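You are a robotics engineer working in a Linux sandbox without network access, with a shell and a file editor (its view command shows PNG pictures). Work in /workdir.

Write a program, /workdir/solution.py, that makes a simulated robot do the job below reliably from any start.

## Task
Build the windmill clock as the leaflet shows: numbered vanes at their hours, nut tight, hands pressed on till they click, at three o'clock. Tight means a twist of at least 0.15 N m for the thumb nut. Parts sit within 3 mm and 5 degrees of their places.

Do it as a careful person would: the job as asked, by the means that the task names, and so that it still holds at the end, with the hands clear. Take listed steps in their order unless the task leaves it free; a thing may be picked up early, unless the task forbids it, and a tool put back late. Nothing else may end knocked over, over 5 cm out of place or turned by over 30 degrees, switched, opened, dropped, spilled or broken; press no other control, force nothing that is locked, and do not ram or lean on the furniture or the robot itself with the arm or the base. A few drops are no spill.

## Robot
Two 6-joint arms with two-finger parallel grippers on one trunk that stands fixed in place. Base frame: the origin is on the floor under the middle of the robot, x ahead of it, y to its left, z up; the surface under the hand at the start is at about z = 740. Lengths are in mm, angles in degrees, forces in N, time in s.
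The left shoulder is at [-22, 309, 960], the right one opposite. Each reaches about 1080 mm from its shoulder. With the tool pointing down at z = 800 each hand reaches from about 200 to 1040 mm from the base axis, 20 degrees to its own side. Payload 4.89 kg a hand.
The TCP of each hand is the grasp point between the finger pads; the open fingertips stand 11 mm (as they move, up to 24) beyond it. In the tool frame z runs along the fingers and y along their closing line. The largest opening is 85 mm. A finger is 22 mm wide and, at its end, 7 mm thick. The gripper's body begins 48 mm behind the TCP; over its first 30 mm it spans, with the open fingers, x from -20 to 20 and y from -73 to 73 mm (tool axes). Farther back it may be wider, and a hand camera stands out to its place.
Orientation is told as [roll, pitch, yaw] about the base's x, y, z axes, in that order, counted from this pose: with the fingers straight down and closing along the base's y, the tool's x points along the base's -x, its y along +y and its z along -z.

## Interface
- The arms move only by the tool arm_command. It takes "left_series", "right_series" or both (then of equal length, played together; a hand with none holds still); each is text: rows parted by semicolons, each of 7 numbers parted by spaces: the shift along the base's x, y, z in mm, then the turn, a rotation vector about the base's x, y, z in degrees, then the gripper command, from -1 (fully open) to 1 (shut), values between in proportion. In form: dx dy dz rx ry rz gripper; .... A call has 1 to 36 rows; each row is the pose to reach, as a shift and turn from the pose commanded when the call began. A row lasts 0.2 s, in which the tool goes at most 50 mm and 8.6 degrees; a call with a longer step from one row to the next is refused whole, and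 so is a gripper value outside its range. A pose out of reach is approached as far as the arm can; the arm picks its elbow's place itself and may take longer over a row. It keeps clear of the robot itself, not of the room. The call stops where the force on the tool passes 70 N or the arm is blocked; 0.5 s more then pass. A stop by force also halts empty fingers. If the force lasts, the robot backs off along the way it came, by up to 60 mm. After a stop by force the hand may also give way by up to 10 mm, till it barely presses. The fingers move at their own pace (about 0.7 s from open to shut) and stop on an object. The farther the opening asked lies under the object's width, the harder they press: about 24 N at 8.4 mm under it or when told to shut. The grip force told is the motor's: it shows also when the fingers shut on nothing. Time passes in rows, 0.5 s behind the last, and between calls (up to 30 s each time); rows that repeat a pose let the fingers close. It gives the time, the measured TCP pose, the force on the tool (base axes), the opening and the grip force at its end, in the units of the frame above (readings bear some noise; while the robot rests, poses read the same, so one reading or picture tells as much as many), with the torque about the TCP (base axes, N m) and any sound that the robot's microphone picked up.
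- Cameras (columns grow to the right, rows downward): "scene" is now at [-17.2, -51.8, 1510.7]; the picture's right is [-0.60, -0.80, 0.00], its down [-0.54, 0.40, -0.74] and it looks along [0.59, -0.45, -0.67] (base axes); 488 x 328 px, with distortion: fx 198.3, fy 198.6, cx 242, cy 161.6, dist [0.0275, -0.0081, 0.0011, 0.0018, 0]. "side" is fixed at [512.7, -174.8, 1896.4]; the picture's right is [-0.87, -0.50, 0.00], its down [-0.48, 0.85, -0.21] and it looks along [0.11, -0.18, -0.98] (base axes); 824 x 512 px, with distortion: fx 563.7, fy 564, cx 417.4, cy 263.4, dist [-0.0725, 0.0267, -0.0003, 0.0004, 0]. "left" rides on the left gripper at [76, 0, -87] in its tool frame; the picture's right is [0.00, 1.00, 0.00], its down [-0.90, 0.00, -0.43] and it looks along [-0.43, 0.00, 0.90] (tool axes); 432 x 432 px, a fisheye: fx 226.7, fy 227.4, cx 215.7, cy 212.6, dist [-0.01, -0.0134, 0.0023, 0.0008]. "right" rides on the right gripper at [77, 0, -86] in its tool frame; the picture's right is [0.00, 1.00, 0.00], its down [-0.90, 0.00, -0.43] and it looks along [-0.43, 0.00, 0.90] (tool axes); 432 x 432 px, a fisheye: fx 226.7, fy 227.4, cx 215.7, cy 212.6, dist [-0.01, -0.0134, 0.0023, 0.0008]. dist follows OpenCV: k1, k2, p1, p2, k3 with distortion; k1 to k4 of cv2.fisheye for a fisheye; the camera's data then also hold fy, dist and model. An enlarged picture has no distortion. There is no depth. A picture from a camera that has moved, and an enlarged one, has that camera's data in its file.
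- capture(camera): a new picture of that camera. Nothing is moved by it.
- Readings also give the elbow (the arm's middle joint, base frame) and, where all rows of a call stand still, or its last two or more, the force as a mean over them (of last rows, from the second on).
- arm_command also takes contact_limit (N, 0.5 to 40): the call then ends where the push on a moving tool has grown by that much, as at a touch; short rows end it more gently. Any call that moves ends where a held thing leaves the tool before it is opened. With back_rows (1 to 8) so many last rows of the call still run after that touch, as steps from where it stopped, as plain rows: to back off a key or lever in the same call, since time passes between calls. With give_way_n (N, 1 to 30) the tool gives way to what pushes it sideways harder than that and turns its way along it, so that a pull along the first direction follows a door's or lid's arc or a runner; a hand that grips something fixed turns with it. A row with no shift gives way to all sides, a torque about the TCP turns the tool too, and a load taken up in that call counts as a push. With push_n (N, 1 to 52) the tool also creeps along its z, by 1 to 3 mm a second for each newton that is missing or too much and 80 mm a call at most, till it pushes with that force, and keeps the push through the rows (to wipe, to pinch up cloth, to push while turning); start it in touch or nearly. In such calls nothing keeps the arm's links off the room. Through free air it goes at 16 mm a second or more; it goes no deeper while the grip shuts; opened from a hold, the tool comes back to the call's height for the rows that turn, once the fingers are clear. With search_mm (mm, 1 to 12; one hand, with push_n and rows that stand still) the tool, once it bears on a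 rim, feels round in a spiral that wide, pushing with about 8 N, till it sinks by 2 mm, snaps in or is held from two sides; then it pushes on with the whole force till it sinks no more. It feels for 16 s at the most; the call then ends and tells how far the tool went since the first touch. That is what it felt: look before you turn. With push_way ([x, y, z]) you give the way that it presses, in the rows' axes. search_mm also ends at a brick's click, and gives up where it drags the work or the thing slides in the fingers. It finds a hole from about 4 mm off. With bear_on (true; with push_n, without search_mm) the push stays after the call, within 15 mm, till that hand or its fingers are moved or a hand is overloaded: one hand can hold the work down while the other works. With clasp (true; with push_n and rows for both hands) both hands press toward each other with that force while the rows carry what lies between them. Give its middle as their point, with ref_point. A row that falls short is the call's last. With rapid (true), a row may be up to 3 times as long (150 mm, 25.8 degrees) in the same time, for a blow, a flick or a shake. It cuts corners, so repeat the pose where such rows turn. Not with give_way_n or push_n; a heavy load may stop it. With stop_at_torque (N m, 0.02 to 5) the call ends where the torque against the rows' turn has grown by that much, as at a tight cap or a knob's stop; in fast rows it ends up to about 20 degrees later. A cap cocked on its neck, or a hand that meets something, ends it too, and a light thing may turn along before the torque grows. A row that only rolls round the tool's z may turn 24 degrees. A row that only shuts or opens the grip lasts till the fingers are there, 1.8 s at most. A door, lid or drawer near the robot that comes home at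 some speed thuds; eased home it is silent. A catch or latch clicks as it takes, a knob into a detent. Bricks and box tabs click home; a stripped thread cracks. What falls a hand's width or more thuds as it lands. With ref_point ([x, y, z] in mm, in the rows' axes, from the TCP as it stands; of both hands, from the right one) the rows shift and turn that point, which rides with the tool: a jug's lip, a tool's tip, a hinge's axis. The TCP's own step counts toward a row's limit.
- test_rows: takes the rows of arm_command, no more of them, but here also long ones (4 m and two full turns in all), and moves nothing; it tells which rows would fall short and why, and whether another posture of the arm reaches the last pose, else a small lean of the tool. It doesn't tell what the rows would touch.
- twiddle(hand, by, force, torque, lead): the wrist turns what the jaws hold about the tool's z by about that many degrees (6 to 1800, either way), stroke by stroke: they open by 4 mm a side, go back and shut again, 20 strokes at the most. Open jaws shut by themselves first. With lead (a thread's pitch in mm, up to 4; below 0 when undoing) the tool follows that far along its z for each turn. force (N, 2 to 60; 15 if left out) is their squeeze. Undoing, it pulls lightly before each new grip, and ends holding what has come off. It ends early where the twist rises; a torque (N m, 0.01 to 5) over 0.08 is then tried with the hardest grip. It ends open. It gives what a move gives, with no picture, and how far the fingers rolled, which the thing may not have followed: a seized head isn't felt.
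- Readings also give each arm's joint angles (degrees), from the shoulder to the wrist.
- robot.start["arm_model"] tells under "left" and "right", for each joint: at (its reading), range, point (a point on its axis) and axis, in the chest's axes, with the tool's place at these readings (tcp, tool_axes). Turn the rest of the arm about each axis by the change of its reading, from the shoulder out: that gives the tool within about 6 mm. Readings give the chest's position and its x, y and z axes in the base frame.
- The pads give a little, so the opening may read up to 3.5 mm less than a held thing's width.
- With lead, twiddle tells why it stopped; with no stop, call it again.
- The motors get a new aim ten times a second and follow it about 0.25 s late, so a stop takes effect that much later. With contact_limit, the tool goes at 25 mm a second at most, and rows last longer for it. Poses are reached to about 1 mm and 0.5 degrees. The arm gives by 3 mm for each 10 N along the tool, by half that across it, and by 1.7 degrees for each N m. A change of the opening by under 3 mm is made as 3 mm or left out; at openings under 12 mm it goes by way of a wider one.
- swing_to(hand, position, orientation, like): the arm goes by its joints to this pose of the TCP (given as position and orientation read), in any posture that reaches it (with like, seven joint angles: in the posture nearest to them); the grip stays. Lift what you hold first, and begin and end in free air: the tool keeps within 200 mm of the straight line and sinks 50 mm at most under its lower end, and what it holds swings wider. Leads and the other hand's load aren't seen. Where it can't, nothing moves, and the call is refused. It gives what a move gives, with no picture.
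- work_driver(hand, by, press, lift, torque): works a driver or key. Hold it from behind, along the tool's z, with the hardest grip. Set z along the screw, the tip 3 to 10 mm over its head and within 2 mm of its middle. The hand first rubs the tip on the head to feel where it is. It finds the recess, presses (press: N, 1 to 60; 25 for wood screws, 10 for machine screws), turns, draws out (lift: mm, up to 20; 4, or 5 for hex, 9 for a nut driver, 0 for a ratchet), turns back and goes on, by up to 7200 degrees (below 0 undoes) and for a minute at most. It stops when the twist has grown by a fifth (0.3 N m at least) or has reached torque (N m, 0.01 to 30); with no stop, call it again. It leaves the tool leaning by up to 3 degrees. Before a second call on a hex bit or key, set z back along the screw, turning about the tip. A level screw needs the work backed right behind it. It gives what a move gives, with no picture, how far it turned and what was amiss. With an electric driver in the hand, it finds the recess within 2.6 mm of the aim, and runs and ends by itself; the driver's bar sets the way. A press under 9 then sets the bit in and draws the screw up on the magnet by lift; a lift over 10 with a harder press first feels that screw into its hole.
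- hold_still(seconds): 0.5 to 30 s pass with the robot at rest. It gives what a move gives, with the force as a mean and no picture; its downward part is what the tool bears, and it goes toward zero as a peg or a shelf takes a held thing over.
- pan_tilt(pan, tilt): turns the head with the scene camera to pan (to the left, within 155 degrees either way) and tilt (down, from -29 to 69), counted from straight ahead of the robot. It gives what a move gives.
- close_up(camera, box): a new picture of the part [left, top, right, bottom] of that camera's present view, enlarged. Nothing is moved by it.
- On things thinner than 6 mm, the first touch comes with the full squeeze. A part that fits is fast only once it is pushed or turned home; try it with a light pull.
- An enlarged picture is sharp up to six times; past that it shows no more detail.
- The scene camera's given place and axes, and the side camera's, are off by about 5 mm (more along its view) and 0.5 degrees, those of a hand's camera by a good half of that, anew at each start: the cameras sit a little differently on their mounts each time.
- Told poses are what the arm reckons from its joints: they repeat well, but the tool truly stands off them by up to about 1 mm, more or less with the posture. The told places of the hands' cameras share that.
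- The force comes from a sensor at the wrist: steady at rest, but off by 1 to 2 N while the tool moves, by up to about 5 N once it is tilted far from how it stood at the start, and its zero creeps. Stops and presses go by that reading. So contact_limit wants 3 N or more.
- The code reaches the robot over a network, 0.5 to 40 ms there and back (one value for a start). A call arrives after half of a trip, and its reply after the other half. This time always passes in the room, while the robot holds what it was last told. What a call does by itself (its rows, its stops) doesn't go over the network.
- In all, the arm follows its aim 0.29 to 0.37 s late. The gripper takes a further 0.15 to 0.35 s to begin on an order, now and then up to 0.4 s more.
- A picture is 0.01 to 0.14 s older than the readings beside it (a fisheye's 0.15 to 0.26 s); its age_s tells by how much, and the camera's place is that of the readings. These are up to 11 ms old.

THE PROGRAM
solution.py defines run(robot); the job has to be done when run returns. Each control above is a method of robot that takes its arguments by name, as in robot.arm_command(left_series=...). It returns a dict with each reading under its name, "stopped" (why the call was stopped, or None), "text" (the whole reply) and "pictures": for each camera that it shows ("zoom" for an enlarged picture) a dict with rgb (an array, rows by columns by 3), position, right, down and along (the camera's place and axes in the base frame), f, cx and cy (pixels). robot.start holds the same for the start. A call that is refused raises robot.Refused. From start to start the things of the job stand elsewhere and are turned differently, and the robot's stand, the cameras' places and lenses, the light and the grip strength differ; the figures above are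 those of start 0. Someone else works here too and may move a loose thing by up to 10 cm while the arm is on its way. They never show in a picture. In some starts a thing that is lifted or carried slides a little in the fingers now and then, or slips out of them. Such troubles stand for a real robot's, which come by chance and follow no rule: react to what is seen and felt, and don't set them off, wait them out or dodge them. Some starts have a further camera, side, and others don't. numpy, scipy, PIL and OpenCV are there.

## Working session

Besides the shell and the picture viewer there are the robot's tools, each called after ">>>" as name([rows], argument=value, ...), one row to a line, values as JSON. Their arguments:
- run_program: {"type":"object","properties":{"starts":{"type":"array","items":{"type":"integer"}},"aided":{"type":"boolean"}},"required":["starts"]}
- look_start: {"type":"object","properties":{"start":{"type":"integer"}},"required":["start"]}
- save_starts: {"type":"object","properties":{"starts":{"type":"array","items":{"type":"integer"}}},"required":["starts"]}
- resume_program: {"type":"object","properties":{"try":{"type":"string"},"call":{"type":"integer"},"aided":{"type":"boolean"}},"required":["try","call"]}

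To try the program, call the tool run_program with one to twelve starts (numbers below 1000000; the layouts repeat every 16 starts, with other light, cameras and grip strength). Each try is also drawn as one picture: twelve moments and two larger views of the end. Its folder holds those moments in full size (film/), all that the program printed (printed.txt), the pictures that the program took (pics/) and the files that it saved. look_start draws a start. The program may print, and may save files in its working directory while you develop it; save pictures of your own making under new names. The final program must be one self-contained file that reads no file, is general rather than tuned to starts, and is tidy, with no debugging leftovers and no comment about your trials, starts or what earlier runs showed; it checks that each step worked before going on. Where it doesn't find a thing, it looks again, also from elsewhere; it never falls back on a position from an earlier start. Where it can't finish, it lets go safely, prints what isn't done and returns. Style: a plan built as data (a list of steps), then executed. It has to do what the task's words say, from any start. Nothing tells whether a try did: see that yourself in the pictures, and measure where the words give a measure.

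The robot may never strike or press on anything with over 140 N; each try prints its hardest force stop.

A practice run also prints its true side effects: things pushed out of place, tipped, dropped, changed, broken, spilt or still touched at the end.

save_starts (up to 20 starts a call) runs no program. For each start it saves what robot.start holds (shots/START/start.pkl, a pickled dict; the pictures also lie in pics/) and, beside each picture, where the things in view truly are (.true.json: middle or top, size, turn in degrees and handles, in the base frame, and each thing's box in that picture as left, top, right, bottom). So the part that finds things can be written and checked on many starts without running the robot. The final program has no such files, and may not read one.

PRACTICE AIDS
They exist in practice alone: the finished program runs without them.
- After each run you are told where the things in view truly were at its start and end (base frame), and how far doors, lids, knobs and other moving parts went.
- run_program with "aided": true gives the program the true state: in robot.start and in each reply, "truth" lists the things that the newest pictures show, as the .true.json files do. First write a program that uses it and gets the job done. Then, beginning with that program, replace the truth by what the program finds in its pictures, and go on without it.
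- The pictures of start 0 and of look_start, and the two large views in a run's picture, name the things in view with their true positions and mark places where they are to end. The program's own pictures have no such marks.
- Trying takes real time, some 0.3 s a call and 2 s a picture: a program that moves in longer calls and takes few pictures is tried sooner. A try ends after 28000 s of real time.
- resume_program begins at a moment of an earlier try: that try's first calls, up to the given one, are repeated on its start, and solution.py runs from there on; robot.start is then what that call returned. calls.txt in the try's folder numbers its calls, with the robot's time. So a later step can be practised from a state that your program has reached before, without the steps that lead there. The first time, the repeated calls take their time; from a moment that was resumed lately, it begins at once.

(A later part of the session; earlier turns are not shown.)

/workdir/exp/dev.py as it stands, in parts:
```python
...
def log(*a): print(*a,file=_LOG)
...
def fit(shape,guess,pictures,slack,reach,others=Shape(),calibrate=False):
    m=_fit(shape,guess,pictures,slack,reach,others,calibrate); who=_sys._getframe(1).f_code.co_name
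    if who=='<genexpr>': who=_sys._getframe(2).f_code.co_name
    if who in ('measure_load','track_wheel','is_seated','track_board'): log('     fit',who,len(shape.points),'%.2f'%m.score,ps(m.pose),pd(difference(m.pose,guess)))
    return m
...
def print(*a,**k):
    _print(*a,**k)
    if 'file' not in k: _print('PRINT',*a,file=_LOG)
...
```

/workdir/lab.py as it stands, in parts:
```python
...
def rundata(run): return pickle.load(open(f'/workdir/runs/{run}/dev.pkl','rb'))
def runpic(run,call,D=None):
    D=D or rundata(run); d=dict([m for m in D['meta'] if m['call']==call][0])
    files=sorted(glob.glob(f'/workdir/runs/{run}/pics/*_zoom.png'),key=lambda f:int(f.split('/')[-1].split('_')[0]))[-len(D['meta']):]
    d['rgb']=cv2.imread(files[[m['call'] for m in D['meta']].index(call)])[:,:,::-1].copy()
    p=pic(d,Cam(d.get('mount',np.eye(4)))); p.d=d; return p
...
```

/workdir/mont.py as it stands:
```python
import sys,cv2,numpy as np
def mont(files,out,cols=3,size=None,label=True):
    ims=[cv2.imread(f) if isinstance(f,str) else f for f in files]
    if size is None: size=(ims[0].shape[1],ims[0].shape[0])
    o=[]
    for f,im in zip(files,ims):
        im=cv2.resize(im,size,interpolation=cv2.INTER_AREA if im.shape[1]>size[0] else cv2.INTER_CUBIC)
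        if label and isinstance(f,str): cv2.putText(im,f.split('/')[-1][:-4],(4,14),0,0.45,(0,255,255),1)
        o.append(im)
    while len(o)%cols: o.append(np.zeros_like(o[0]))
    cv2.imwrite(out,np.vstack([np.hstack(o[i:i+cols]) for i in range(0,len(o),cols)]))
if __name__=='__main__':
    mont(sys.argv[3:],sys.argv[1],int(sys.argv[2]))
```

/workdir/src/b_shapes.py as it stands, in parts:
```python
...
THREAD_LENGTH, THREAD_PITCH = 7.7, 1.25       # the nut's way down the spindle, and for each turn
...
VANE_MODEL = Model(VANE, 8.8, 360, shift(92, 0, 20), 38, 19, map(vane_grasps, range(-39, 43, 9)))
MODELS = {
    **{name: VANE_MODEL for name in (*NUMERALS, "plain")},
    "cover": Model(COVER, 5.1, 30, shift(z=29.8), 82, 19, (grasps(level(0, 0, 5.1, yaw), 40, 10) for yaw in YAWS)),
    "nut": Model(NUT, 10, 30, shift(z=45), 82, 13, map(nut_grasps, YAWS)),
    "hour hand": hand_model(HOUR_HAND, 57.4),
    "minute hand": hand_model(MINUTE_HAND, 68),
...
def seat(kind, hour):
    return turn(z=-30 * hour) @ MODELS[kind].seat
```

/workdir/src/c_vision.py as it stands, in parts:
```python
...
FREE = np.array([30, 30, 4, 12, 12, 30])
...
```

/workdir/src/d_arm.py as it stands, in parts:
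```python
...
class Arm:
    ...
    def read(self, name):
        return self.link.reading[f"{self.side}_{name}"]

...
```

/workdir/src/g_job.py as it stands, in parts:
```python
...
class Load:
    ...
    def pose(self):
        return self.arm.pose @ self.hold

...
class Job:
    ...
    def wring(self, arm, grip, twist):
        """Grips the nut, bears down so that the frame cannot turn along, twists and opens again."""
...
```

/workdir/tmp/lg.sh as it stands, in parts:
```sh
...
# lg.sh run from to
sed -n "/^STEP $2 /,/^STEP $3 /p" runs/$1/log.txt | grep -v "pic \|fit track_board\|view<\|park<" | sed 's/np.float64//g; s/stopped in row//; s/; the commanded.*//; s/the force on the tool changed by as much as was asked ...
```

```bash
cd /workdir; grep -v "pic \|fit track" runs/048_start176/log.txt | sed -n '/^STEP 15/,/not tight/p' | sed 's/stopped in row//; s/; the commanded.*//; s/ cpu .*//' | cut -c1-170 | tail -90
```

```text
#643 t922/2878 arm_ r nip_up<wring  (653.1 -458.1 818.0) (-0.4 0.2 90.8) w 25.9 F (0.5 -1.2 8.0) Mz 0.01  
  == nip_up 0.04
#644 t924/2884 arm_ r wring<tighten_nut  (652.8 -458.1 818.0) (-0.4 0.2 90.8) w 25.9 F (2.4 -1.3 -0.6) Mz 0.0  
#645 t925/2888 arm_ r set_opening<wring  (652.0 -458.0 818.1) (0.1 0.2 90.8) w 38.1 F (0.5 -0.6 -0.9) Mz 0.02  
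#646 t927/2890 arm_ r wring<tighten_nut  (651.9 -458.6 818.2) (-0.1 -0.1 138.6) w 38.1 F (-0.1 -0.9 -0.6) Mz 0.02  
#647 t928/2895 arm_ r set_opening<wring  (651.8 -458.7 818.3) (0.0 -0.1 138.6) w 26.9 F (-0.6 -1.0 0.0) Mz 0.03  
#648 t930/2900 arm_ r wring<tighten_nut  (651.8 -458.7 818.3) (-0.1 0.0 138.6) w 26.9 F (-2.9 -0.7 9.3) Mz 0.03  
#649 t932/2926 arm_ r run_down<wring {'stop_at_torque': 0.15} (652.9 -458.5 817.8) (-0.1 0.0 67.9) w 26.9 F (-0.2 0.0 1.4) Mz -0.02  STOP  11 (right hand): the torque gre
#650 t933/2935 arm_ r wring<tighten_nut  (653.1 -458.7 819.7) (-0.1 0.0 68.3) w 26.9 F (-0.3 -0.6 -6.9) Mz 0.01  
#651 t935/2946 arm_ r set_opening<wring  (653.2 -458.7 820.4) (-0.2 0.0 68.3) w 37.6 F (-0.2 -0.4 -4.2) Mz 0.02  
#652 t938/2950 arm_ r wring<tighten_nut  (652.2 -458.5 818.5) (-0.2 0.0 138.5) w 37.6 F (0.0 -0.4 -0.5) Mz 0.02  
#653 t939/2954 arm_ r set_opening<wring  (651.7 -458.9 818.6) (0.0 0.0 138.5) w 26.4 F (-0.6 -0.7 -0.3) Mz 0.05  
#654 t940/2959 arm_ r wring<tighten_nut  (651.7 -459.0 818.6) (-0.1 0.0 138.5) w 26.4 F (-2.8 -0.1 10.7) Mz 0.05  
#655 t942/2964 arm_ r nip_up<wring  (651.4 -459.0 818.7) (-0.1 0.0 135.7) w 26.4 F (-3.2 -0.3 11.3) Mz 0.06  
#656 t943/2968 arm_ r nip_up<wring  (651.3 -459.1 818.7) (-0.1 -0.1 132.5) w 25.9 F (-3.5 -0.5 10.9) Mz 0.07  
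#657 t944/2973 arm_ r nip_up<wring  (651.2 -459.3 818.7) (-0.1 -0.1 129.6) w 25.9 F (-6.4 -0.2 11.3) Mz 0.05  
#658 t945/2977 arm_ r nip_up<wring  (651.2 -459.4 818.6) (0.0 -0.2 126.8) w 25.9 F (-7.2 -0.3 11.4) Mz 0.07  
#659 t946/2982 arm_ r nip_up<wring  (651.1 -459.5 818.6) (0.2 -0.3 123.6) w 25.9 F (-6.8 -0.4 11.4) Mz 0.04  
#660 t947/2986 arm_ r nip_up<wring  (651.1 -459.7 818.5) (0.1 0.0 120.5) w 25.9 F (-6.5 -3.2 9.4) Mz 0.05  
#661 t948/2990 arm_ r nip_up<wring  (651.0 -459.7 818.5) (0.3 0.0 117.5) w 25.9 F (-6.5 -3.3 9.5) Mz 0.06  
#662 t949/2995 arm_ r nip_up<wring  (650.8 -459.7 818.4) (0.1 0.2 114.8) w 25.9 F (-5.4 -2.5 9.5) Mz 0.06  
#663 t950/2999 arm_ r nip_up<wring  (650.7 -459.8 818.4) (0.2 0.2 111.7) w 25.9 F (-6.0 -2.6 9.1) Mz 0.06  
#664 t951/3004 arm_ r nip_up<wring  (650.3 -459.8 818.2) (0.1 0.1 108.6) w 25.9 F (-4.8 -2.5 9.8) Mz 0.06  
#665 t952/3009 arm_ r nip_up<wring  (651.3 -459.9 817.9) (0.3 0.1 105.6) w 25.9 F (-6.9 -2.3 8.6) Mz 0.06  
#666 t953/3020 arm_ r nip_up<wring  (651.0 -459.9 817.9) (0.1 0.3 102.6) w 25.9 F (-6.2 -2.9 9.5) Mz 0.06  
#667 t954/3029 arm_ r nip_up<wring  (650.9 -459.9 817.9) (0.1 0.3 99.5) w 25.9 F (-5.6 -3.6 9.4) Mz 0.1  
#668 t956/3037 arm_ r nip_up<wring  (650.9 -459.9 817.9) (0.1 0.1 96.7) w 25.9 F (-5.9 -3.0 9.7) Mz 0.11  
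#669 t957/3046 arm_ r nip_up<wring  (650.7 -459.7 817.8) (0.1 0.1 93.8) w 25.9 F (-7.0 -2.5 9.6) Mz 0.14  
#670 t958/3055 arm_ r nip_up<wring  (650.7 -459.6 817.7) (0.1 0.1 90.8) w 25.9 F (-6.1 -2.4 9.4) Mz 0.13  
  == nip_up 0.11
#671 t959/3064 arm_ r wring<tighten_nut  (651.1 -459.2 817.8) (0.1 0.1 90.6) w 25.9 F (-2.3 -2.4 0.2) Mz 0.04  
#672 t960/3070 arm_ r set_opening<wring  (652.1 -459.1 818.8) (0.1 0.1 90.6) w 38.4 F (-1.1 -0.8 -0.7) Mz 0.01  
#673 t962/3072 arm_ r wring<tighten_nut  (652.0 -459.1 818.8) (0.2 0.1 138.3) w 38.4 F (-0.4 -0.6 0.0) Mz 0.03  
#674 t964/3075 arm_ r set_opening<wring  (652.3 -458.9 819.2) (0.1 0.2 138.3) w 26.9 F (0.6 0.1 0.4) Mz 0.02  
#675 t965/3079 arm_ r wring<tighten_nut  (652.3 -458.8 819.1) (0.0 0.3 138.3) w 26.9 F (1.0 0.3 11.1) Mz 0.03  
#676 t969/3101 arm_ r run_down<wring {'stop_at_torque': 0.15} (651.2 -458.5 817.8) (0.0 0.0 9.7) w 26.9 F (-0.3 -0.3 0.9) Mz -0.01  STOP  19 (right hand): the torque grew
#677 t970/3106 arm_ r wring<tighten_nut  (651.2 -458.6 819.8) (0.0 0.1 9.8) w 26.9 F (0.0 -0.3 -6.6) Mz 0.01  
#678 t972/3112 arm_ r set_opening<wring  (651.2 -458.6 820.0) (0.0 0.1 9.8) w 38.1 F (-0.1 -0.7 -2.0) Mz 0.01  
#679 t976/3114 arm_ r wring<tighten_nut  (651.8 -459.1 818.0) (0.1 0.0 138.6) w 38.1 F (-0.2 -0.5 -0.7) Mz 0.03  
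#680 t978/3118 arm_ r set_opening<wring  (652.1 -458.9 818.2) (0.0 0.1 138.6) w 26.4 F (0.6 0.3 -0.7) Mz 0.05  
#681 t979/3122 arm_ r wring<tighten_nut  (652.2 -458.9 818.0) (0.0 0.1 138.6) w 26.4 F (-1.6 0.4 8.1) Mz 0.06  
#682 t980/3126 arm_ r nip_up<wring  (652.2 -458.9 818.0) (0.0 0.1 135.4) w 26.4 F (-1.5 0.6 9.3) Mz 0.04  
#683 t981/3130 arm_ r nip_up<wring  (652.1 -458.9 817.9) (0.0 0.1 132.3) w 26.4 F (-1.9 0.7 8.9) Mz 0.06  
#684 t982/3134 arm_ r nip_up<wring  (652.1 -459.0 817.9) (0.0 0.2 129.4) w 26.4 F (-1.6 0.3 9.0) Mz 0.06  
#685 t983/3139 arm_ r nip_up<wring  (652.1 -459.0 817.9) (0.0 0.2 126.4) w 26.4 F (-1.4 0.5 8.8) Mz 0.04  
#686 t984/3143 arm_ r nip_up<wring  (652.1 -459.0 817.9) (-0.1 0.2 123.5) w 26.4 F (-1.7 1.1 8.9) Mz 0.04  
#687 t985/3148 arm_ r nip_up<wring  (652.1 -459.0 817.9) (-0.1 0.2 120.6) w 26.4 F (-1.6 0.5 9.2) Mz 0.04  
#688 t986/3152 arm_ r nip_up<wring  (652.1 -459.0 817.8) (-0.1 0.2 117.4) w 26.4 F (-2.0 0.3 9.5) Mz 0.07  
#689 t987/3156 arm_ r nip_up<wring  (652.0 -459.0 817.8) (-0.2 0.3 114.6) w 26.4 F (-1.7 0.5 9.7) Mz 0.05  
#690 t988/3162 arm_ r nip_up<wring  (652.0 -459.0 817.7) (-0.1 0.2 111.6) w 26.4 F (-1.6 0.6 9.0) Mz 0.05  
#691 t990/3168 arm_ r nip_up<wring  (652.0 -459.1 817.7) (-0.2 0.3 108.4) w 26.4 F (-1.5 0.7 9.0) Mz 0.04  
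#692 t991/3175 arm_ r nip_up<wring  (652.0 -459.1 817.7) (-0.1 0.3 105.6) w 26.4 F (-1.7 0.4 9.5) Mz 0.08  
#693 t992/3183 arm_ r nip_up<wring  (652.0 -459.1 817.7) (-0.1 0.3 102.5) w 26.4 F (-1.9 0.5 9.0) Mz 0.09  
#694 t993/3190 arm_ r nip_up<wring  (652.0 -459.1 817.7) (-0.1 0.3 99.5) w 26.4 F (-1.6 0.7 8.8) Mz 0.07  
#695 t994/3198 arm_ r nip_up<wring  (652.0 -459.1 817.7) (0.0 0.3 96.5) w 26.4 F (-1.9 0.7 8.7) Mz 0.06  
#696 t995/3205 arm_ r nip_up<wring  (652.0 -459.1 817.7) (0.0 0.2 93.4) w 26.4 F (-1.8 0.6 8.9) Mz 0.07  
#697 t996/3213 arm_ r nip_up<wring  (652.0 -459.2 817.7) (0.0 0.2 90.6) w 26.4 F (-1.6 0.7 9.1) Mz 0.1  
  == nip_up 0.06
#698 t997/3219 arm_ r wring<tighten_nut  (652.0 -459.2 817.7) (0.0 0.2 90.5) w 26.4 F (0.0 0.0 -0.1) Mz 0.05  
#699 t998/3222 arm_ r set_opening<wring  (652.0 -459.2 817.7) (0.0 0.2 90.5) w 38.4 F (0.0 -0.2 -0.4) Mz 0.03  
#700 t1000/3225 arm_ r wring<tighten_nut  (652.0 -459.2 817.7) (0.0 0.2 138.3) w 38.4 F (-0.6 -0.2 -0.5) Mz 0.02  
#701 t1002/3228 arm_ r set_opening<wring  (652.0 -459.1 817.8) (0.0 0.2 138.3) w 26.9 F (-0.5 -0.0 -0.5) Mz 0.03  
#702 t1003/3232 arm_ r wring<tighten_nut  (652.0 -459.0 817.8) (0.0 0.2 138.3) w 26.9 F (-2.8 0.2 9.0) Mz 0.01  
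#703 t1009/3281 arm_ r run_down<wring {'stop_at_torque': 0.15} (651.7 -458.9 817.6) (0.0 -0.1 -1.3) w 26.9 F (-0.3 1.0 0.1) Mz 0.0  STOP  19 (right hand): the torque grew
#704 t1010/3286 arm_ r wring<tighten_nut  (652.0 -459.3 819.6) (0.0 0.0 -1.2) w 26.9 F (0.0 -0.4 -7.0) Mz 0.01  
#705 t1012/3291 arm_ r set_opening<wring  (652.0 -459.3 819.8) (0.0 0.0 -1.2) w 38.1 F (-0.2 -0.2 -2.3) Mz 0.01  
#706 t1016/3294 arm_ r wring<tighten_nut  (652.2 -459.4 818.5) (0.1 -0.1 138.3) w 38.1 F (-0.3 -0.4 -0.7) Mz 0.01  
#707 t1018/3298 arm_ r set_opening<wring  (652.3 -459.4 818.6) (0.0 -0.1 138.3) w 26.4 F (-0.3 -0.2 -0.4) Mz -0.01  
#708 t1019/3302 arm_ r wring<tighten_nut  (652.4 -459.4 818.5) (0.1 0.0 138.3) w 26.4 F (-2.2 0.2 8.3) Mz -0.01  
#709 t1020/3305 arm_ r nip_up<wring  (652.4 -459.5 818.3) (0.1 0.1 135.3) w 26.4 F (-2.0 0.2 8.9) Mz 0.04  
#710 t1021/3309 arm_ r nip_up<wring  (652.4 -459.5 818.3) (0.1 0.1 132.1) w 26.4 F (-2.3 0.3 9.2) Mz 0.03  
#711 t1022/3314 arm_ r nip_up<wring  (652.4 -459.5 818.3) (0.1 0.1 129.3) w 26.4 F (-1.9 0.0 9.3) Mz 0.04  
#712 t1023/3318 arm_ r nip_up<wring  (652.4 -459.5 818.2) (0.1 0.2 126.3) w 26.4 F (-2.1 0.4 9.2) Mz 0.04  
#713 t1024/3322 arm_ r nip_up<wring  (652.4 -459.5 818.2) (0.1 0.2 123.5) w 26.4 F (-2.1 -0.4 8.8) Mz 0.03  
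#714 t1025/3326 arm_ r nip_up<wring  (652.4 -459.5 818.2) (0.0 0.2 120.4) w 26.4 F (-2.2 0.6 8.5) Mz 0.05  
#715 t1026/3330 arm_ r nip_up<wring  (652.4 -459.5 818.2) (0.0 0.2 117.2) w 26.4 F (-2.1 0.0 9.0) Mz 0.05  
#716 t1027/3334 arm_ r nip_up<wring  (652.4 -459.5 818.2) (0.0 0.3 114.4) w 26.4 F (-1.7 0.3 8.4) Mz 0.05  
#717 t1028/3339 arm_ r nip_up<wring  (652.4 -459.5 818.1) (0.0 0.3 111.3) w 26.4 F (-1.6 0.5 8.8) Mz 0.05  
#718 t1030/3343 arm_ r nip_up<wring  (652.4 -459.5 818.1) (0.0 0.3 108.3) w 26.4 F (-2.4 0.4 9.2) Mz 0.02  
#719 t1031/3347 arm_ r nip_up<wring  (652.3 -459.5 818.1) (0.0 0.3 105.4) w 26.4 F (-2.0 0.4 8.9) Mz 0.03  
#720 t1032/3353 arm_ r nip_up<wring  (652.3 -459.6 818.1) (0.1 0.3 102.2) w 26.4 F (-2.4 0.0 9.5) Mz 0.02  
#721 t1033/3358 arm_ r nip_up<wring  (652.3 -459.6 818.0) (0.0 0.1 99.2) w 25.9 F (-2.2 0.2 8.7) Mz 0.06  
#722 t1034/3364 arm_ r nip_up<wring  (652.3 -459.6 818.0) (0.0 0.1 96.1) w 25.9 F (-1.8 0.4 9.2) Mz 0.03  
#723 t1035/3370 arm_ r nip_up<wring  (652.3 -459.6 818.0) (0.0 0.2 93.4) w 25.9 F (-2.3 0.4 9.5) Mz 0.05  
#724 t1036/3376 arm_ r nip_up<wring  (652.3 -459.4 818.0) (0.0 0.2 90.4) w 25.9 F (-2.3 0.3 9.4) Mz 0.06  
  == nip_up 0.049999999999999996
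#725 t1037/3380 arm_ r wring<tighten_nut  (652.3 -459.4 818.1) (0.0 0.2 90.3) w 25.9 F (-0.1 -0.2 0.3) Mz 0.03  
#726 t1038/3384 arm_ r set_opening<wring  (652.1 -459.5 819.2) (0.0 0.2 90.3) w 38.4 F (-0.4 -0.6 -0.6) Mz 0.01  
#727 t1039/3385 arm_ r tighten_nut<perform  (652.0 -459.4 853.5) (0.0 0.2 90.3) w 38.4 F (-0.3 -0.7 -1.0) Mz 0.04  
PRINT tighten nut (nut at 12): the nut is not tight on the cover
```

```bash
cd /workdir; grep -v "pic \|fit track\|nip_up<wring" runs/048_start176/log.txt | sed -n '/^STEP 16/,/not tight/p' | sed 's/stopped in row//; s/; the commanded.*//; s/ cpu .*//' | grep "run_down\|nip_up\|STEP\|amiss\|tighten_nut<" | cut -c1-250 | head -60; echo; for f in runs/04[578]_*/log.txt; do echo $f $(grep -c "run_down<wring.*STOP" $f) $(grep "== nip_up" $f | awk '{printf "%.2f ",$3}'); done
```

```text
STEP 16 check parts call 381
#382 t578/987 arm_ r view<amiss  (622.9 -486.3 938.4) (13.5 -14.9 -46.9) w 35.2 F (-0.3 0.3 -1.0) Mz 0.0  
  == amiss []
STEP 17 tighten nut (nut at 12) call 396
#397 t584/1008 arm_ r tighten_nut<perform  (645.4 -464.6 886.3) (-3.9 0.9 100.0) w 38.4 F (0.0 -0.5 -0.8) Mz 0.05  
#398 t586/1011 arm_ r tighten_nut<perform  (651.1 -459.5 849.1) (-0.1 -0.1 138.0) w 38.4 F (-0.3 -0.6 -0.2) Mz 0.02  
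#402 t594/1045 arm_ r run_down<wring {'stop_at_torque': 0.15} (651.3 -459.6 818.2) (-0.2 0.0 -7.9) w 26.9 F (-2.1 -0.1 8.4) Mz 0.05  
#403 t598/1091 arm_ r run_down<wring {'stop_at_torque': 0.15} (651.2 -459.7 817.9) (0.0 0.0 -108.0) w 26.9 F (-0.1 -0.6 0.4) Mz 0.0  STOP  14 (right hand): the torque grew by the amount asked
  == nip_up 0.13
#431 t638/1350 arm_ r run_down<wring {'stop_at_torque': 0.15} (651.8 -459.1 817.8) (0.0 0.2 89.6) w 26.9 F (-0.4 -0.3 1.5) Mz -0.02  STOP  8 (right hand): the torque grew by the amount asked
  == nip_up 0.049999999999999996
#458 t675/1546 arm_ r run_down<wring {'stop_at_torque': 0.15} (652.3 -459.2 817.8) (0.0 0.0 -5.9) w 26.9 F (0.2 -0.6 0.0) Mz -0.01  STOP  19 (right hand): the torque grew by the amount asked
  == nip_up 0.04000000000000001
#485 t713/1715 arm_ r run_down<wring {'stop_at_torque': 0.15} (652.4 -459.4 817.9) (-0.1 0.0 50.5) w 25.9 F (-0.2 -0.5 0.4) Mz 0.01  STOP  14 (right hand): the torque grew by the amount asked
  == nip_up 0.009999999999999995
#512 t750/1891 arm_ r run_down<wring {'stop_at_torque': 0.15} (652.2 -459.6 817.6) (0.0 0.0 23.2) w 26.9 F (0.3 -0.1 -0.1) Mz -0.02  STOP  16 (right hand): the torque grew by the amount asked
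  == nip_up 0.12
#539 t788/2141 arm_ r run_down<wring {'stop_at_torque': 0.15} (651.5 -459.1 818.2) (-0.2 0.1 -7.6) w 26.9 F (-3.1 0.4 8.7) Mz 0.05  
#540 t791/2175 arm_ r run_down<wring {'stop_at_torque': 0.15} (651.6 -459.1 818.0) (0.0 0.0 -83.9) w 26.9 F (-0.2 -0.2 0.0) Mz -0.03  STOP  12 (right hand): the torque grew by the amount asked
  == nip_up 0.14
#568 t830/2401 arm_ r run_down<wring {'stop_at_torque': 0.15} (651.8 -458.9 817.7) (-0.1 0.1 128.0) w 26.9 F (-0.4 -0.6 0.2) Mz 0.01  STOP  4 (right hand): the torque grew by the amount asked
  == nip_up 0.18
#595 t863/2614 arm_ r run_down<wring {'stop_at_torque': 0.15} (652.5 -459.0 817.7) (0.0 0.1 94.8) w 26.9 F (0.4 -0.3 0.6) Mz 0.01  STOP  8 (right hand): the torque grew by the amount asked
  == nip_up 0.04
#622 t898/2765 arm_ r run_down<wring {'stop_at_torque': 0.15} (652.6 -458.9 817.8) (0.0 0.1 108.4) w 26.9 F (-1.9 -2.0 0.2) Mz -0.06  STOP  6 (right hand): the torque grew by the amount asked
  == nip_up 0.04
#649 t932/2926 arm_ r run_down<wring {'stop_at_torque': 0.15} (652.9 -458.5 817.8) (-0.1 0.0 67.9) w 26.9 F (-0.2 0.0 1.4) Mz -0.02  STOP  11 (right hand): the torque grew by the amount asked
  == nip_up 0.11
#676 t969/3101 arm_ r run_down<wring {'stop_at_torque': 0.15} (651.2 -458.5 817.8) (0.0 0.0 9.7) w 26.9 F (-0.3 -0.3 0.9) Mz -0.01  STOP  19 (right hand): the torque grew by the amount asked
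  == nip_up 0.06
#703 t1009/3281 arm_ r run_down<wring {'stop_at_torque': 0.15} (651.7 -458.9 817.6) (0.0 -0.1 -1.3) w 26.9 F (-0.3 1.0 0.1) Mz 0.0  STOP  19 (right hand): the torque grew by the amount asked
  == nip_up 0.049999999999999996
#727 t1039/3385 arm_ r tighten_nut<perform  (652.0 -459.4 853.5) (0.0 0.2 90.3) w 38.4 F (-0.3 -0.7 -1.0) Mz 0.04  

runs/045_start139/log.txt 1 0.26
runs/045_start144/log.txt 1 0.27
runs/045_start145/log.txt 1 0.25
runs/045_start147/log.txt 1 0.28
runs/045_start149/log.txt 1 0.27
runs/045_start151/log.txt 1 0.28
runs/045_start152/log.txt 1 0.29
runs/045_start154/log.txt 0
runs/045_start155/log.txt 1 0.26
runs/045_start156/log.txt 1 0.27
runs/045_start157/log.txt 2 0.05 0.28
runs/045_start158/log.txt 1 0.30
runs/047_start160/log.txt 3 0.09 0.03 0.30
runs/047_start162/log.txt 1 0.26
runs/047_start163/log.txt 1 0.28
runs/047_start164/log.txt 1 0.28
runs/047_start165/log.txt 1 0.26
runs/047_start166/log.txt 1 0.28
runs/047_start167/log.txt 1 0.22
runs/047_start169/log.txt 1 0.29
runs/047_start170/log.txt 1 0.27
runs/047_start173/log.txt 1 0.28
runs/047_start175/log.txt 1 0.26
runs/047_start186/log.txt 1 0.26
runs/048_start169/log.txt 1 0.26
runs/048_start176/log.txt 13 0.13 0.05 0.04 0.01 0.12 0.14 0.18 0.04 0.04 0.11 0.06 0.05 0.26
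runs/048_start177/log.txt 1 0.27
runs/048_start178/log.txt 1 0.27
runs/048_start180/log.txt 1 0.26
runs/048_start182/log.txt 1 0.26
runs/048_start184/log.txt 1 0.28
runs/048_start185/log.txt 1 0.27
runs/048_start187/log.txt 1 0.22
runs/048_start188/log.txt 1 0.35
runs/048_start190/log.txt 1 0.27
runs/048_start191/log.txt 0
```

```bash
cd /workdir; grep -n "THREAD" src/b_shapes.py; f(){ grep -v "pic \|fit track" runs/$1/log.txt | sed -n '/^STEP 17/,$p' | sed 's/stopped in row//; s/; the commanded.*//; s/ cpu .*//; s/<wring//; s/<tighten_nut//; s/arm_ //' | cut -c1-150 | head -$2; }; f 048_start176 62; echo; f 048_start177 26;  grep -v "pic \|fit track" runs/048_start176/log.txt | sed -n '/not tight/,/^STEP 17/p' | cut -c1-200
```

```text
150:THREAD_LENGTH, THREAD_PITCH = 7.7, 1.25       # the nut's way down the spindle, and for each turn
STEP 17 tighten nut (nut at 12) call 396
#397 t584/1008 r tighten_nut<perform  (645.4 -464.6 886.3) (-3.9 0.9 100.0) w 38.4 F (0.0 -0.5 -0.8) Mz 0.05  
#398 t586/1011 r tighten_nut<perform  (651.1 -459.5 849.1) (-0.1 -0.1 138.0) w 38.4 F (-0.3 -0.6 -0.2) Mz 0.02  
#399 t587/1012 r wring  (651.4 -459.4 818.7) (-0.1 -0.1 138.0) w 38.4 F (0.0 -0.5 0.1) Mz 0.05  
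#400 t588/1016 r set_opening  (651.4 -459.6 818.7) (0.0 -0.1 138.0) w 26.9 F (-0.3 -0.7 0.4) Mz 0.03  
#401 t590/1022 r wring  (651.4 -459.6 818.7) (-0.1 0.0 138.0) w 26.9 F (-2.4 -0.2 9.5) Mz 0.03  
#402 t594/1045 r run_down {'stop_at_torque': 0.15} (651.3 -459.6 818.2) (-0.2 0.0 -7.9) w 26.9 F (-2.1 -0.1 8.4) Mz 0.05  
#403 t598/1091 r run_down {'stop_at_torque': 0.15} (651.2 -459.7 817.9) (0.0 0.0 -108.0) w 26.9 F (-0.1 -0.6 0.4) Mz 0.0  STOP  14 (right hand): the t
#404 t599/1099 r wring  (651.5 -459.7 819.8) (-0.1 0.0 -108.0) w 26.9 F (-0.4 -0.5 -5.8) Mz 0.05  
#405 t601/1108 r set_opening  (651.5 -459.8 820.1) (0.0 0.0 -108.0) w 38.4 F (-0.3 -0.4 -2.3) Mz 0.01  
#406 t605/1112 r wring  (651.7 -459.9 820.3) (0.2 -0.1 38.1) w 38.4 F (-0.2 -0.2 -0.5) Mz 0.02  
#407 t609/1115 r wring  (651.3 -459.3 818.3) (0.0 0.0 138.3) w 38.4 F (-0.6 -0.5 -0.4) Mz 0.02  
#408 t610/1119 r set_opening  (652.0 -459.6 818.3) (0.0 0.0 138.3) w 26.4 F (-1.3 -1.2 -0.0) Mz 0.04  
#409 t611/1124 r wring  (652.1 -459.7 817.8) (-0.1 0.1 138.4) w 26.4 F (-2.9 -1.1 9.8) Mz 0.06  
#410 t612/1129 r nip_up  (652.0 -459.7 817.8) (-0.1 0.2 135.2) w 26.4 F (-2.6 -0.8 9.0) Mz 0.05  
#411 t614/1135 r nip_up  (652.0 -459.7 817.8) (0.0 0.3 132.4) w 26.4 F (-2.8 -3.5 8.7) Mz 0.06  
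#412 t615/1145 r nip_up  (652.2 -459.7 818.1) (0.0 0.3 129.3) w 26.4 F (-2.7 -1.5 9.0) Mz 0.04  
#413 t616/1155 r nip_up  (652.2 -459.7 818.1) (0.0 0.4 126.6) w 26.4 F (-2.9 -3.5 8.7) Mz 0.06  
#414 t617/1168 r nip_up  (652.2 -459.7 818.1) (0.0 0.2 123.4) w 26.4 F (-3.3 -3.6 8.9) Mz 0.07  
#415 t618/1182 r nip_up  (652.2 -459.7 818.0) (0.0 0.2 120.3) w 26.4 F (-3.3 -3.0 8.8) Mz 0.07  
#416 t619/1195 r nip_up  (652.2 -459.7 818.0) (0.0 0.2 117.6) w 26.4 F (-2.8 -3.7 8.7) Mz 0.09  
#417 t620/1207 r nip_up  (652.1 -459.7 818.0) (0.0 0.3 114.5) w 26.4 F (-2.5 -3.5 8.6) Mz 0.09  
#418 t621/1218 r nip_up  (652.1 -459.7 818.0) (0.0 0.2 111.5) w 26.4 F (-2.8 -1.0 8.8) Mz 0.12  
#419 t622/1229 r nip_up  (652.1 -459.6 818.0) (0.0 0.3 108.6) w 26.4 F (-3.1 -3.3 9.1) Mz 0.1  
#420 t623/1240 r nip_up  (652.1 -459.7 818.0) (0.0 0.2 105.6) w 26.4 F (-2.8 -0.4 8.4) Mz 0.13  
#421 t624/1251 r nip_up  (652.1 -459.7 818.0) (0.0 0.2 102.7) w 26.4 F (-2.4 -0.8 8.6) Mz 0.15  
#422 t625/1262 r nip_up  (652.1 -459.7 818.0) (0.0 0.2 99.5) w 26.4 F (-2.6 -0.7 9.0) Mz 0.13  
#423 t626/1273 r nip_up  (652.0 -459.6 818.0) (0.0 0.2 96.5) w 25.9 F (-2.8 -3.4 8.5) Mz 0.15  
#424 t627/1284 r nip_up  (652.0 -459.7 818.0) (0.0 0.2 93.5) w 25.9 F (-3.0 0.0 8.9) Mz 0.15  
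#425 t628/1296 r nip_up  (652.0 -459.7 818.0) (0.0 0.1 90.6) w 25.9 F (-2.5 -1.0 8.7) Mz 0.15  
  == nip_up 0.13
#426 t630/1307 r wring  (652.0 -459.7 818.0) (0.0 0.1 90.5) w 25.9 F (-0.1 -0.9 -0.3) Mz 0.1  
#427 t631/1314 r set_opening  (652.0 -459.7 818.0) (0.0 0.1 90.5) w 38.1 F (0.1 -0.7 -0.5) Mz 0.03  
#428 t633/1316 r wring  (651.8 -459.0 817.9) (0.0 0.1 138.2) w 38.1 F (0.2 -0.3 -0.5) Mz -0.01  
#429 t634/1319 r set_opening  (651.8 -459.1 818.0) (0.0 0.1 138.2) w 26.9 F (0.1 -0.2 -0.4) Mz 0.0  
#430 t636/1324 r wring  (651.8 -459.1 817.9) (0.0 0.2 138.2) w 26.9 F (-2.3 0.3 8.7) Mz 0.0  
#431 t638/1350 r run_down {'stop_at_torque': 0.15} (651.8 -459.1 817.8) (0.0 0.2 89.6) w 26.9 F (-0.4 -0.3 1.5) Mz -0.02  STOP  8 (right hand): the to
#432 t639/1359 r wring  (651.9 -459.0 819.8) (0.0 0.1 89.8) w 26.9 F (-0.3 -0.6 -6.2) Mz 0.02  
#433 t640/1367 r set_opening  (651.8 -459.0 820.0) (0.0 0.2 89.8) w 38.4 F (-0.4 -0.7 -2.6) Mz 0.03  
#434 t643/1369 r wring  (651.7 -459.0 818.7) (0.0 0.1 138.5) w 38.7 F (0.3 -0.4 -0.4) Mz 0.01  
#435 t644/1375 r set_opening  (651.6 -459.0 818.7) (0.0 0.1 138.4) w 26.4 F (0.3 -0.5 -0.5) Mz 0.0  
#436 t646/1381 r wring  (651.7 -459.0 818.7) (0.0 0.2 138.4) w 26.4 F (-2.4 0.0 11.2) Mz -0.02  
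#437 t646/1386 r nip_up  (651.7 -459.0 818.5) (0.0 0.3 135.7) w 25.9 F (-2.7 -0.1 10.8) Mz 0.04  
#438 t648/1390 r nip_up  (651.7 -459.0 818.3) (-0.1 0.4 132.6) w 25.9 F (-3.0 -0.1 11.3) Mz 0.08  
#439 t649/1396 r nip_up  (651.8 -459.1 818.3) (-0.1 0.0 129.4) w 25.9 F (-2.3 -0.4 9.0) Mz 0.06  
#440 t650/1401 r nip_up  (651.8 -459.1 818.3) (-0.2 0.1 126.7) w 25.9 F (-2.2 0.3 8.9) Mz 0.05  
#441 t651/1406 r nip_up  (651.8 -459.1 818.3) (-0.2 0.1 123.6) w 25.9 F (-2.7 -0.4 9.3) Mz 0.06  
#442 t652/1411 r nip_up  (651.8 -459.1 818.2) (-0.1 0.1 120.4) w 25.9 F (-2.6 0.4 8.4) Mz 0.04  
#443 t653/1416 r nip_up  (651.8 -459.1 818.2) (-0.1 0.2 117.7) w 25.9 F (-2.2 0.3 8.2) Mz 0.05  
#444 t654/1421 r nip_up  (651.8 -459.1 818.2) (0.0 0.2 114.6) w 25.9 F (-2.7 0.2 8.8) Mz 0.02  
#445 t655/1426 r nip_up  (651.8 -459.1 818.2) (-0.1 0.1 111.6) w 25.9 F (-2.2 0.1 8.5) Mz 0.03  
#446 t656/1430 r nip_up  (651.8 -459.1 818.2) (-0.1 0.1 108.3) w 25.9 F (-2.4 0.1 9.2) Mz 0.05  
#447 t657/1435 r nip_up  (651.9 -459.1 818.2) (-0.1 0.2 105.5) w 25.9 F (-3.1 -0.3 8.9) Mz 0.06  
#448 t658/1439 r nip_up  (652.2 -459.2 818.0) (-0.1 0.0 102.6) w 25.9 F (-2.5 0.3 9.0) Mz 0.04  
#449 t659/1445 r nip_up  (652.2 -459.2 818.0) (-0.1 0.0 99.3) w 25.9 F (-2.5 -0.1 9.0) Mz 0.05  
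#450 t660/1450 r nip_up  (652.2 -459.2 818.0) (-0.1 0.0 96.7) w 25.9 F (-2.2 0.3 9.0) Mz 0.06  
#451 t662/1455 r nip_up  (652.2 -459.2 818.0) (-0.1 0.0 93.5) w 25.9 F (-2.2 -0.1 8.9) Mz 0.04  
#452 t662/1460 r nip_up  (652.2 -459.2 818.0) (-0.1 0.0 90.7) w 25.9 F (-2.4 0.0 8.5) Mz 0.06  
  == nip_up 0.049999999999999996
#453 t664/1464 r wring  (652.2 -459.2 818.0) (0.0 0.0 90.6) w 25.9 F (0.1 -0.2 -0.4) Mz 0.04  
#454 t665/1466 r set_opening  (652.2 -459.2 818.0) (0.0 0.0 90.6) w 38.1 F (-0.0 -0.3 -0.6) Mz 0.05  
#455 t667/1469 r wring  (652.3 -459.2 818.1) (0.0 0.0 138.4) w 38.1 F (0.1 -0.2 -0.1) Mz 0.03  

STEP 17 tighten nut (nut at 12) call 420
#421 t626/1070 r tighten_nut<perform  (807.1 -19.4 885.4) (-3.0 1.4 144.0) w 38.5 F (-0.6 0.0 0.1) Mz 0.02  
#422 t628/1072 r tighten_nut<perform  (808.4 -14.4 849.8) (0.2 0.1 174.3) w 38.5 F (-0.4 0.1 0.4) Mz 0.02  
#423 t629/1073 r wring  (808.5 -14.4 820.4) (0.2 0.1 174.3) w 38.5 F (-0.3 -0.1 0.5) Mz 0.0  
#424 t630/1077 r set_opening  (808.5 -14.3 820.4) (0.1 0.2 174.3) w 26.6 F (0.2 -0.0 0.5) Mz 0.0  
#425 t631/1082 r wring  (808.5 -14.3 820.4) (0.1 0.2 174.2) w 26.6 F (-2.4 -1.2 9.6) Mz -0.02  
#426 t636/1106 r run_down {'stop_at_torque': 0.15} (807.2 -14.2 818.6) (-0.2 0.1 28.2) w 26.3 F (-4.8 -1.1 6.5) Mz 0.03  
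#427 t640/1132 r run_down {'stop_at_torque': 0.15} (808.6 -13.2 818.1) (-0.1 0.3 -117.9) w 25.9 F (0.0 4.0 5.2) Mz 0.03  
#428 t641/1138 r run_down {'stop_at_torque': 0.15} (808.7 -13.3 818.0) (-0.1 0.3 -125.6) w 25.9 F (-0.2 3.9 5.4) Mz 0.03  
#429 t642/1144 r wring  (808.5 -14.1 818.2) (0.0 0.2 -125.7) w 25.9 F (-0.2 2.0 0.2) Mz 0.02  
#430 t644/1147 r set_opening  (808.6 -14.2 819.1) (-0.1 0.2 -125.7) w 38.2 F (-0.3 0.6 -0.9) Mz 0.0  
#431 t648/1152 r wring  (809.0 -14.7 819.6) (0.1 -0.1 20.5) w 38.2 F (-0.9 0.3 0.7) Mz -0.01  
#432 t652/1156 r wring  (808.6 -14.7 820.0) (0.0 -0.1 167.0) w 38.2 F (0.0 0.4 -0.3) Mz 0.0  
#433 t654/1157 r wring  (808.6 -14.7 820.0) (0.0 -0.1 174.5) w 38.2 F (-0.3 -0.2 -0.2) Mz -0.01  
#434 t655/1161 r set_opening  (808.6 -14.7 820.1) (0.0 -0.1 174.5) w 25.9 F (-0.2 -0.3 -0.1) Mz -0.02  
#435 t656/1167 r wring  (808.6 -14.7 820.1) (0.0 -0.1 174.5) w 25.9 F (-1.9 -1.5 7.3) Mz -0.01  
#436 t661/1192 r run_down {'stop_at_torque': 0.15} (808.2 -14.9 819.5) (-0.2 0.1 28.2) w 25.9 F (-5.5 -1.8 8.2) Mz 0.03  
#437 t665/1215 r run_down {'stop_at_torque': 0.15} (808.6 -14.5 819.0) (-0.1 0.1 -118.0) w 25.9 F (-1.9 -0.9 7.5) Mz 0.03  
#438 t666/1220 r run_down {'stop_at_torque': 0.15} (808.7 -14.5 819.0) (-0.1 0.1 -125.4) w 25.9 F (-1.5 -1.1 7.5) Mz 0.02  
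#439 t668/1225 r wring  (808.7 -14.5 819.0) (-0.1 0.1 -125.4) w 25.9 F (0.2 -0.2 0.2) Mz 0.01  
#440 t669/1227 r set_opening  (808.6 -14.6 819.1) (-0.1 0.1 -125.4) w 38.2 F (0.1 -0.1 0.0) Mz 0.0  
#441 t673/1231 r wring  (808.8 -14.5 819.5) (0.0 0.0 20.6) w 38.2 F (-0.2 0.3 0.0) Mz -0.01  
#442 t678/1236 r wring  (808.9 -14.7 820.4) (-0.1 -0.2 166.8) w 38.2 F (-0.4 0.2 -0.8) Mz 0.0  
#443 t678/1237 r wring  (808.9 -14.6 820.5) (-0.1 -0.2 174.2) w 38.2 F (-0.3 0.2 0.1) Mz 0.01  
#444 t680/1241 r set_opening  (808.9 -14.7 820.5) (-0.1 -0.2 174.2) w 25.9 F (-0.1 -0.0 0.0) Mz 0.03  
#445 t681/1247 r wring  (808.9 -14.7 820.5) (-0.1 -0.2 174.2) w 25.9 F (-2.1 -0.6 9.0) Mz 0.01  
PRINT tighten nut (nut at 12): the nut is not tight on the cover
#728 t1041/3386 arm_ r view<find_wheel  (652.2 -423.7 957.1) (0.0 0.2 90.3) w 38.4 F (-0.4 -0.8 -0.9) Mz 0.01  
  == find_wheel [652.3 -457.9 747.2 | yaw -45.6 lean 0.0] cpu 2.6
STEP 17 tighten nut (nut at 12) call 730
```

```bash
cd /workdir; cp -r src tmp/src_bak7; cat > tmp/x.py <<'E'
from lab import *
import re,os
for run in sorted(os.path.basename(f) for f in glob.glob('/workdir/runs/048_*')):
    D=rundata(run); L=open(f'/workdir/runs/{run}/log.txt').read()
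    zs=[float(m) for m in re.findall(r"== calibrate \('\[\S+ \S+ (\S+)",L)]
    cams=[m['cam'] for m in D['meta'] if m['tag'].startswith('calibrate') or 'calibrate' in m['tag']]
    order=list(dict.fromkeys(cams)); Z=dict(zip(order,zs))
    out=[]
    for m in D['meta']:
        if not m['tag'].startswith('look_at_seat') or not m['loose']: continue
        kind,T=m['loose'][-1]
        if 'tighten' in m['tag']: continue
        p=runpic(run,m['call'],D)
        r=fit(MODELS[kind].shape,T,[p],FREE,3)
        base=Z[m['cam']]+MODELS[kind].seat[2,3]+(THREAD_LENGTH if kind=='nut' else 0)
        out.append('%s%s%+.1f'%(m['cam'][0],'' if MODELS[kind] is VANE_MODEL else kind[0].upper(),r.pose[2,3]-base))
    print(run,Z,' '.join(out),flush=True)
E
python3 < tmp/x.py
```

```text
048_start169 {'right': 748.9, 'left': 748.3} l+0.2 r-0.4 l-0.4 l+0.6 l+1.3 l-0.3 l+0.4 l-0.0 l-0.2 l-0.1 l+0.1 rC-0.8 rN-0.3
048_start176 {'right': 749.7, 'left': 747.2} r-0.1 r-0.3 r+0.2 r-0.1 r+0.5 r-0.4 r-0.3 r-0.2 r-0.3 r-0.0 r-0.2 rC-1.0 rN-0.6 rH-0.8
048_start177 {'right': 749.8, 'left': 748.9} l-0.7 r-0.2 l-0.2 r-1.1 r-0.1 l-0.4 l-0.3 l-0.2 l-0.3 l-0.3 l-0.4 rC-1.0 rN-0.3 rH-0.6
048_start178 {'right': 749.8, 'left': 749.6} l-0.0 l-0.1 l-0.2 l+0.1 l+1.3 l-0.2 l-0.3 l-0.3 l+0.3 l-0.5 l-0.0 rC-1.5 rN-0.6
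048_start180 {'right': 749.2, 'left': 749.6} l+0.3 l+0.0 l-0.2 l-0.0 l+0.9 l-0.3 l-0.1 l-0.1 l-0.2 l-0.1 l-0.4 rC-1.1 rN+0.5 rH-8.5
048_start182 {'right': 749.8, 'left': 748.9} l-0.2 r-0.4 l+0.5 r-1.1 r-0.7 l+0.4 l+0.6 l-0.1 l+0.3 l+1.0 l+1.0 rC-1.2 rN-0.6
048_start184 {'right': 748.4, 'left': 748.8} l-0.3 r-0.1 l+0.0 r-0.7 r+0.0 l-0.7 l+0.2 l+0.3 l-0.1 l-0.4 l-1.0 rC-1.0 rN-1.3
048_start185 {'right': 748.9, 'left': 749.5} l+0.1 r-0.1 l+0.3 l+1.3 l+1.8 l+0.4 l-0.1 l+0.0 l+0.4 l-0.2 l+0.0 rC-0.7 rN-0.0
048_start187 {'right': 749.4, 'left': 749.8} l-0.3 r-0.3 l-0.0 r+0.3 r-0.6 r-0.2 r-0.5 l+0.1 l-0.2 l-0.2 l+0.1 rC-1.3 rN-0.1 rH-1.1
048_start188 {'right': 751.0, 'left': 749.9} l-0.2 l-0.2 l-0.4 l-0.2 l+1.0 l-0.4 l-0.2 l-0.5 l-0.0 l-0.6 l-0.5 rC-0.5 rN+0.3
048_start190 {'right': 749.7, 'left': 748.5} l+0.0 r-0.3 l+0.4 r-0.3 r-0.1 l-0.1 l-0.3 l+0.2 l+0.0 l+1.9 l+0.3 rC-0.8 rN+0.3 rM-0.1
048_start191 {'right': 750.3, 'left': 747.8} l+0.2 r-0.2 r-0.1 r+0.2 r+0.2 r+0.2 r+0.1 r+0.1
```

```bash
cd /workdir; sed -n '108,200p' src/b_shapes.py
```

```text
def shaft(radius, bottom, top):
    return (block(circle(radius, 24 if radius > 5 else 8), bottom, top)
            + Shape(shafts=[(np.array([0, 0, bottom]), np.array([0, 0, top]), radius)]))


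def disc(radius, bottom, top, step=2.5):
    return shaft(radius, bottom, top) + rim(circle(radius), bottom, step) + rim(circle(radius), top, step)


def hole(radius, z, x=0.0):
    return rim(circle(radius) + (x, 0), z, 1.5)


def fingertip(width):
    """How far the fingertips stand beyond the TCP at this opening."""
    return np.interp(width, [0, 20, 30, 40, 50, 65, 85], [23.8, 24, 23.3, 22.2, 20.7, 17.5, 11])


@functools.lru_cache(None)
def gripper(width):
    """The fingers, their links and the body in the tool frame, with points on the outer corners."""
    half, tip = width / 2, fingertip(width)
    pad = [(half, tip), (half + 7, tip), (half + 14, tip - 20), (half + 14, tip - 38), (half, tip - 38)]
    links = [(half + 6, tip - 32), (half + 20, tip - 32), (half + 31, -48), (12, -48)]
    shape = block(rectangle(20, 73), -78, -48) + rim(rectangle(20, 73), -48, 10)
    for side in (-1, 1):
        shape += lump([(x, side * y, z) for x in (-11, 11) for y, z in pad])
        shape += lump([(x, side * y, z) for x in (-19, 19) for y, z in links])
        shape += rim(rectangle(11, 3.5) + (0, side * (half + 3.5)), tip, 2)
    return shape


CAMERA_HOUSING = slab(rectangle(40, 25) + (60, 0), -115, -68, 10)
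VANE = (slab(mirrored([(-59.9, 6.9), (54.1, 24), (56.2, 23.8), (58.1, 22.8), (59.4, 21.1), (59.8, 19)]), 0, 8.8)
        + hole(2.85, 8.8, -49) + hole(2.85, 8.8, 18))
COVER = disc(55.7, 0, 5.1, 4) + disc(19.9, 5.1, 15.2) + hole(4.35, 15.2)
NUT = slab(circle(13.5, 12), 0, 10, 1.4) + hole(4.3, 10)
HUB = shaft(9, 0, 8.5) + rim(circle(9), 0, 1.5) + rim(circle(9), 9.2, 1.5)
HOUR_HAND = HUB + hole(3.05, 8.5) + slab(mirrored([(0, 2.3), (51.9, 9), (74.2, 0)]), 0, 1.3)
MINUTE_HAND = HUB + hole(2, 8.5) + slab(mirrored([(0, 2.6), (75.6, 6.1), (108.2, 0)]), 0, 1.3)
SPINDLE_TOP = 75.0
RIM_RADIUS, DIAL_RADIUS = 117.8, 153.0        # of the wheel, and of the vanes' ends
THREAD_LENGTH, THREAD_PITCH = 7.7, 1.25       # the nut's way down the spindle, and for each turn
BOARD_SIZE = np.array([350.0, 900.0])
BOARD = slab(rectangle(*BOARD_SIZE / 2), -BOARD_THICKNESS, 0, 6)


def clock_frame():
    """The wheel with its pins and spindle: origin on the board, x toward twelve o'clock."""
    inner, outer = circle(102.6, 24), circle(RIM_RADIUS, 24)
    shape = disc(53.5, 0, 20, 4) + shaft(4, 20, 55) + disc(2.85, 57, 67.5, 1) + shaft(1.75, 67.5, SPINDLE_TOP)
    shape += joined(rim(circle(radius), z, 5) for radius in (101.6, RIM_RADIUS) for z in (1, 20))
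    shape += joined(block([inner[k], outer[k], outer[k - 1], inner[k - 1]], 1, 20) for k in range(24))
    shape += joined(slab(mirrored([(50, 6), (104, 6)]), 4, 17.5, 4).at(turn(z=a)) for a in (0, 120, 240))
    pin = shaft(2.4, 20, 24.6) + rim(circle(2.4), 20) + rim(circle(1.15), 28)
    return shape + joined(pin.at(turn(z=a) @ shift(r)) for a in range(0, 360, 30) for r in (43, 110))


FRAME = clock_frame()
NUMERALS = {  # strokes from bottom to top, as places along the line of writing
    "III": [(-6.5, -6.5), (0, 0), (6.5, 6.5)],
    "VI": [(-3.7, -9), (-3.7, 1.6), (8.3, 8.3)],
    "IX": [(-8.3, -8.3), (-1.6, 9), (9, -1.6)],
}


Grasp = namedtuple("Grasp", "cost tool width opening")
STYLES = ([(0, 1.5, 16, 0), (0, 1.5, 9, 6), (0, 3, 9, 12), (0, 4.5, 9, 24)]     # roll, gap, room, cost
          + [(roll, 4, 12, 25 + abs(roll)) for roll in (-18, -12, -6, 6, 12, 18)])


@functools.lru_cache(None)
def tilted_tool(roll, pitch):
    return turn(x=roll) @ turn(y=pitch) @ DOWN


def grasps(foot, width, height, cost=0.0, touch=0.0, pitches=(*range(-30, 55, 6), -9, 9)):
    """Tool poses in a part's frame that grip two sides which rise from the foot, and meet them at x = touch.

    The tool may pitch about the closing line and roll across it. The higher fingertip stays by a gap
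    over the foot, and the fingers come down with some room to spare.
    """
    found = []
    for pitch, (roll, gap, room, extra) in itertools.product(pitches, STYLES):
        sine = np.sin(np.radians(pitch))
        middle = gap + 11 * abs(sine)
        if middle - touch * sine < height - 3.4:
            tips = foot @ shift(z=middle - width / 2 * np.sin(np.radians(abs(roll)))) @ tilted_tool(roll, pitch)
            found.append(Grasp(cost + extra + 0.3 * abs(pitch), tips @ shift(z=-fingertip(width)),
                               round(width), round(width) + room))
    return found
```

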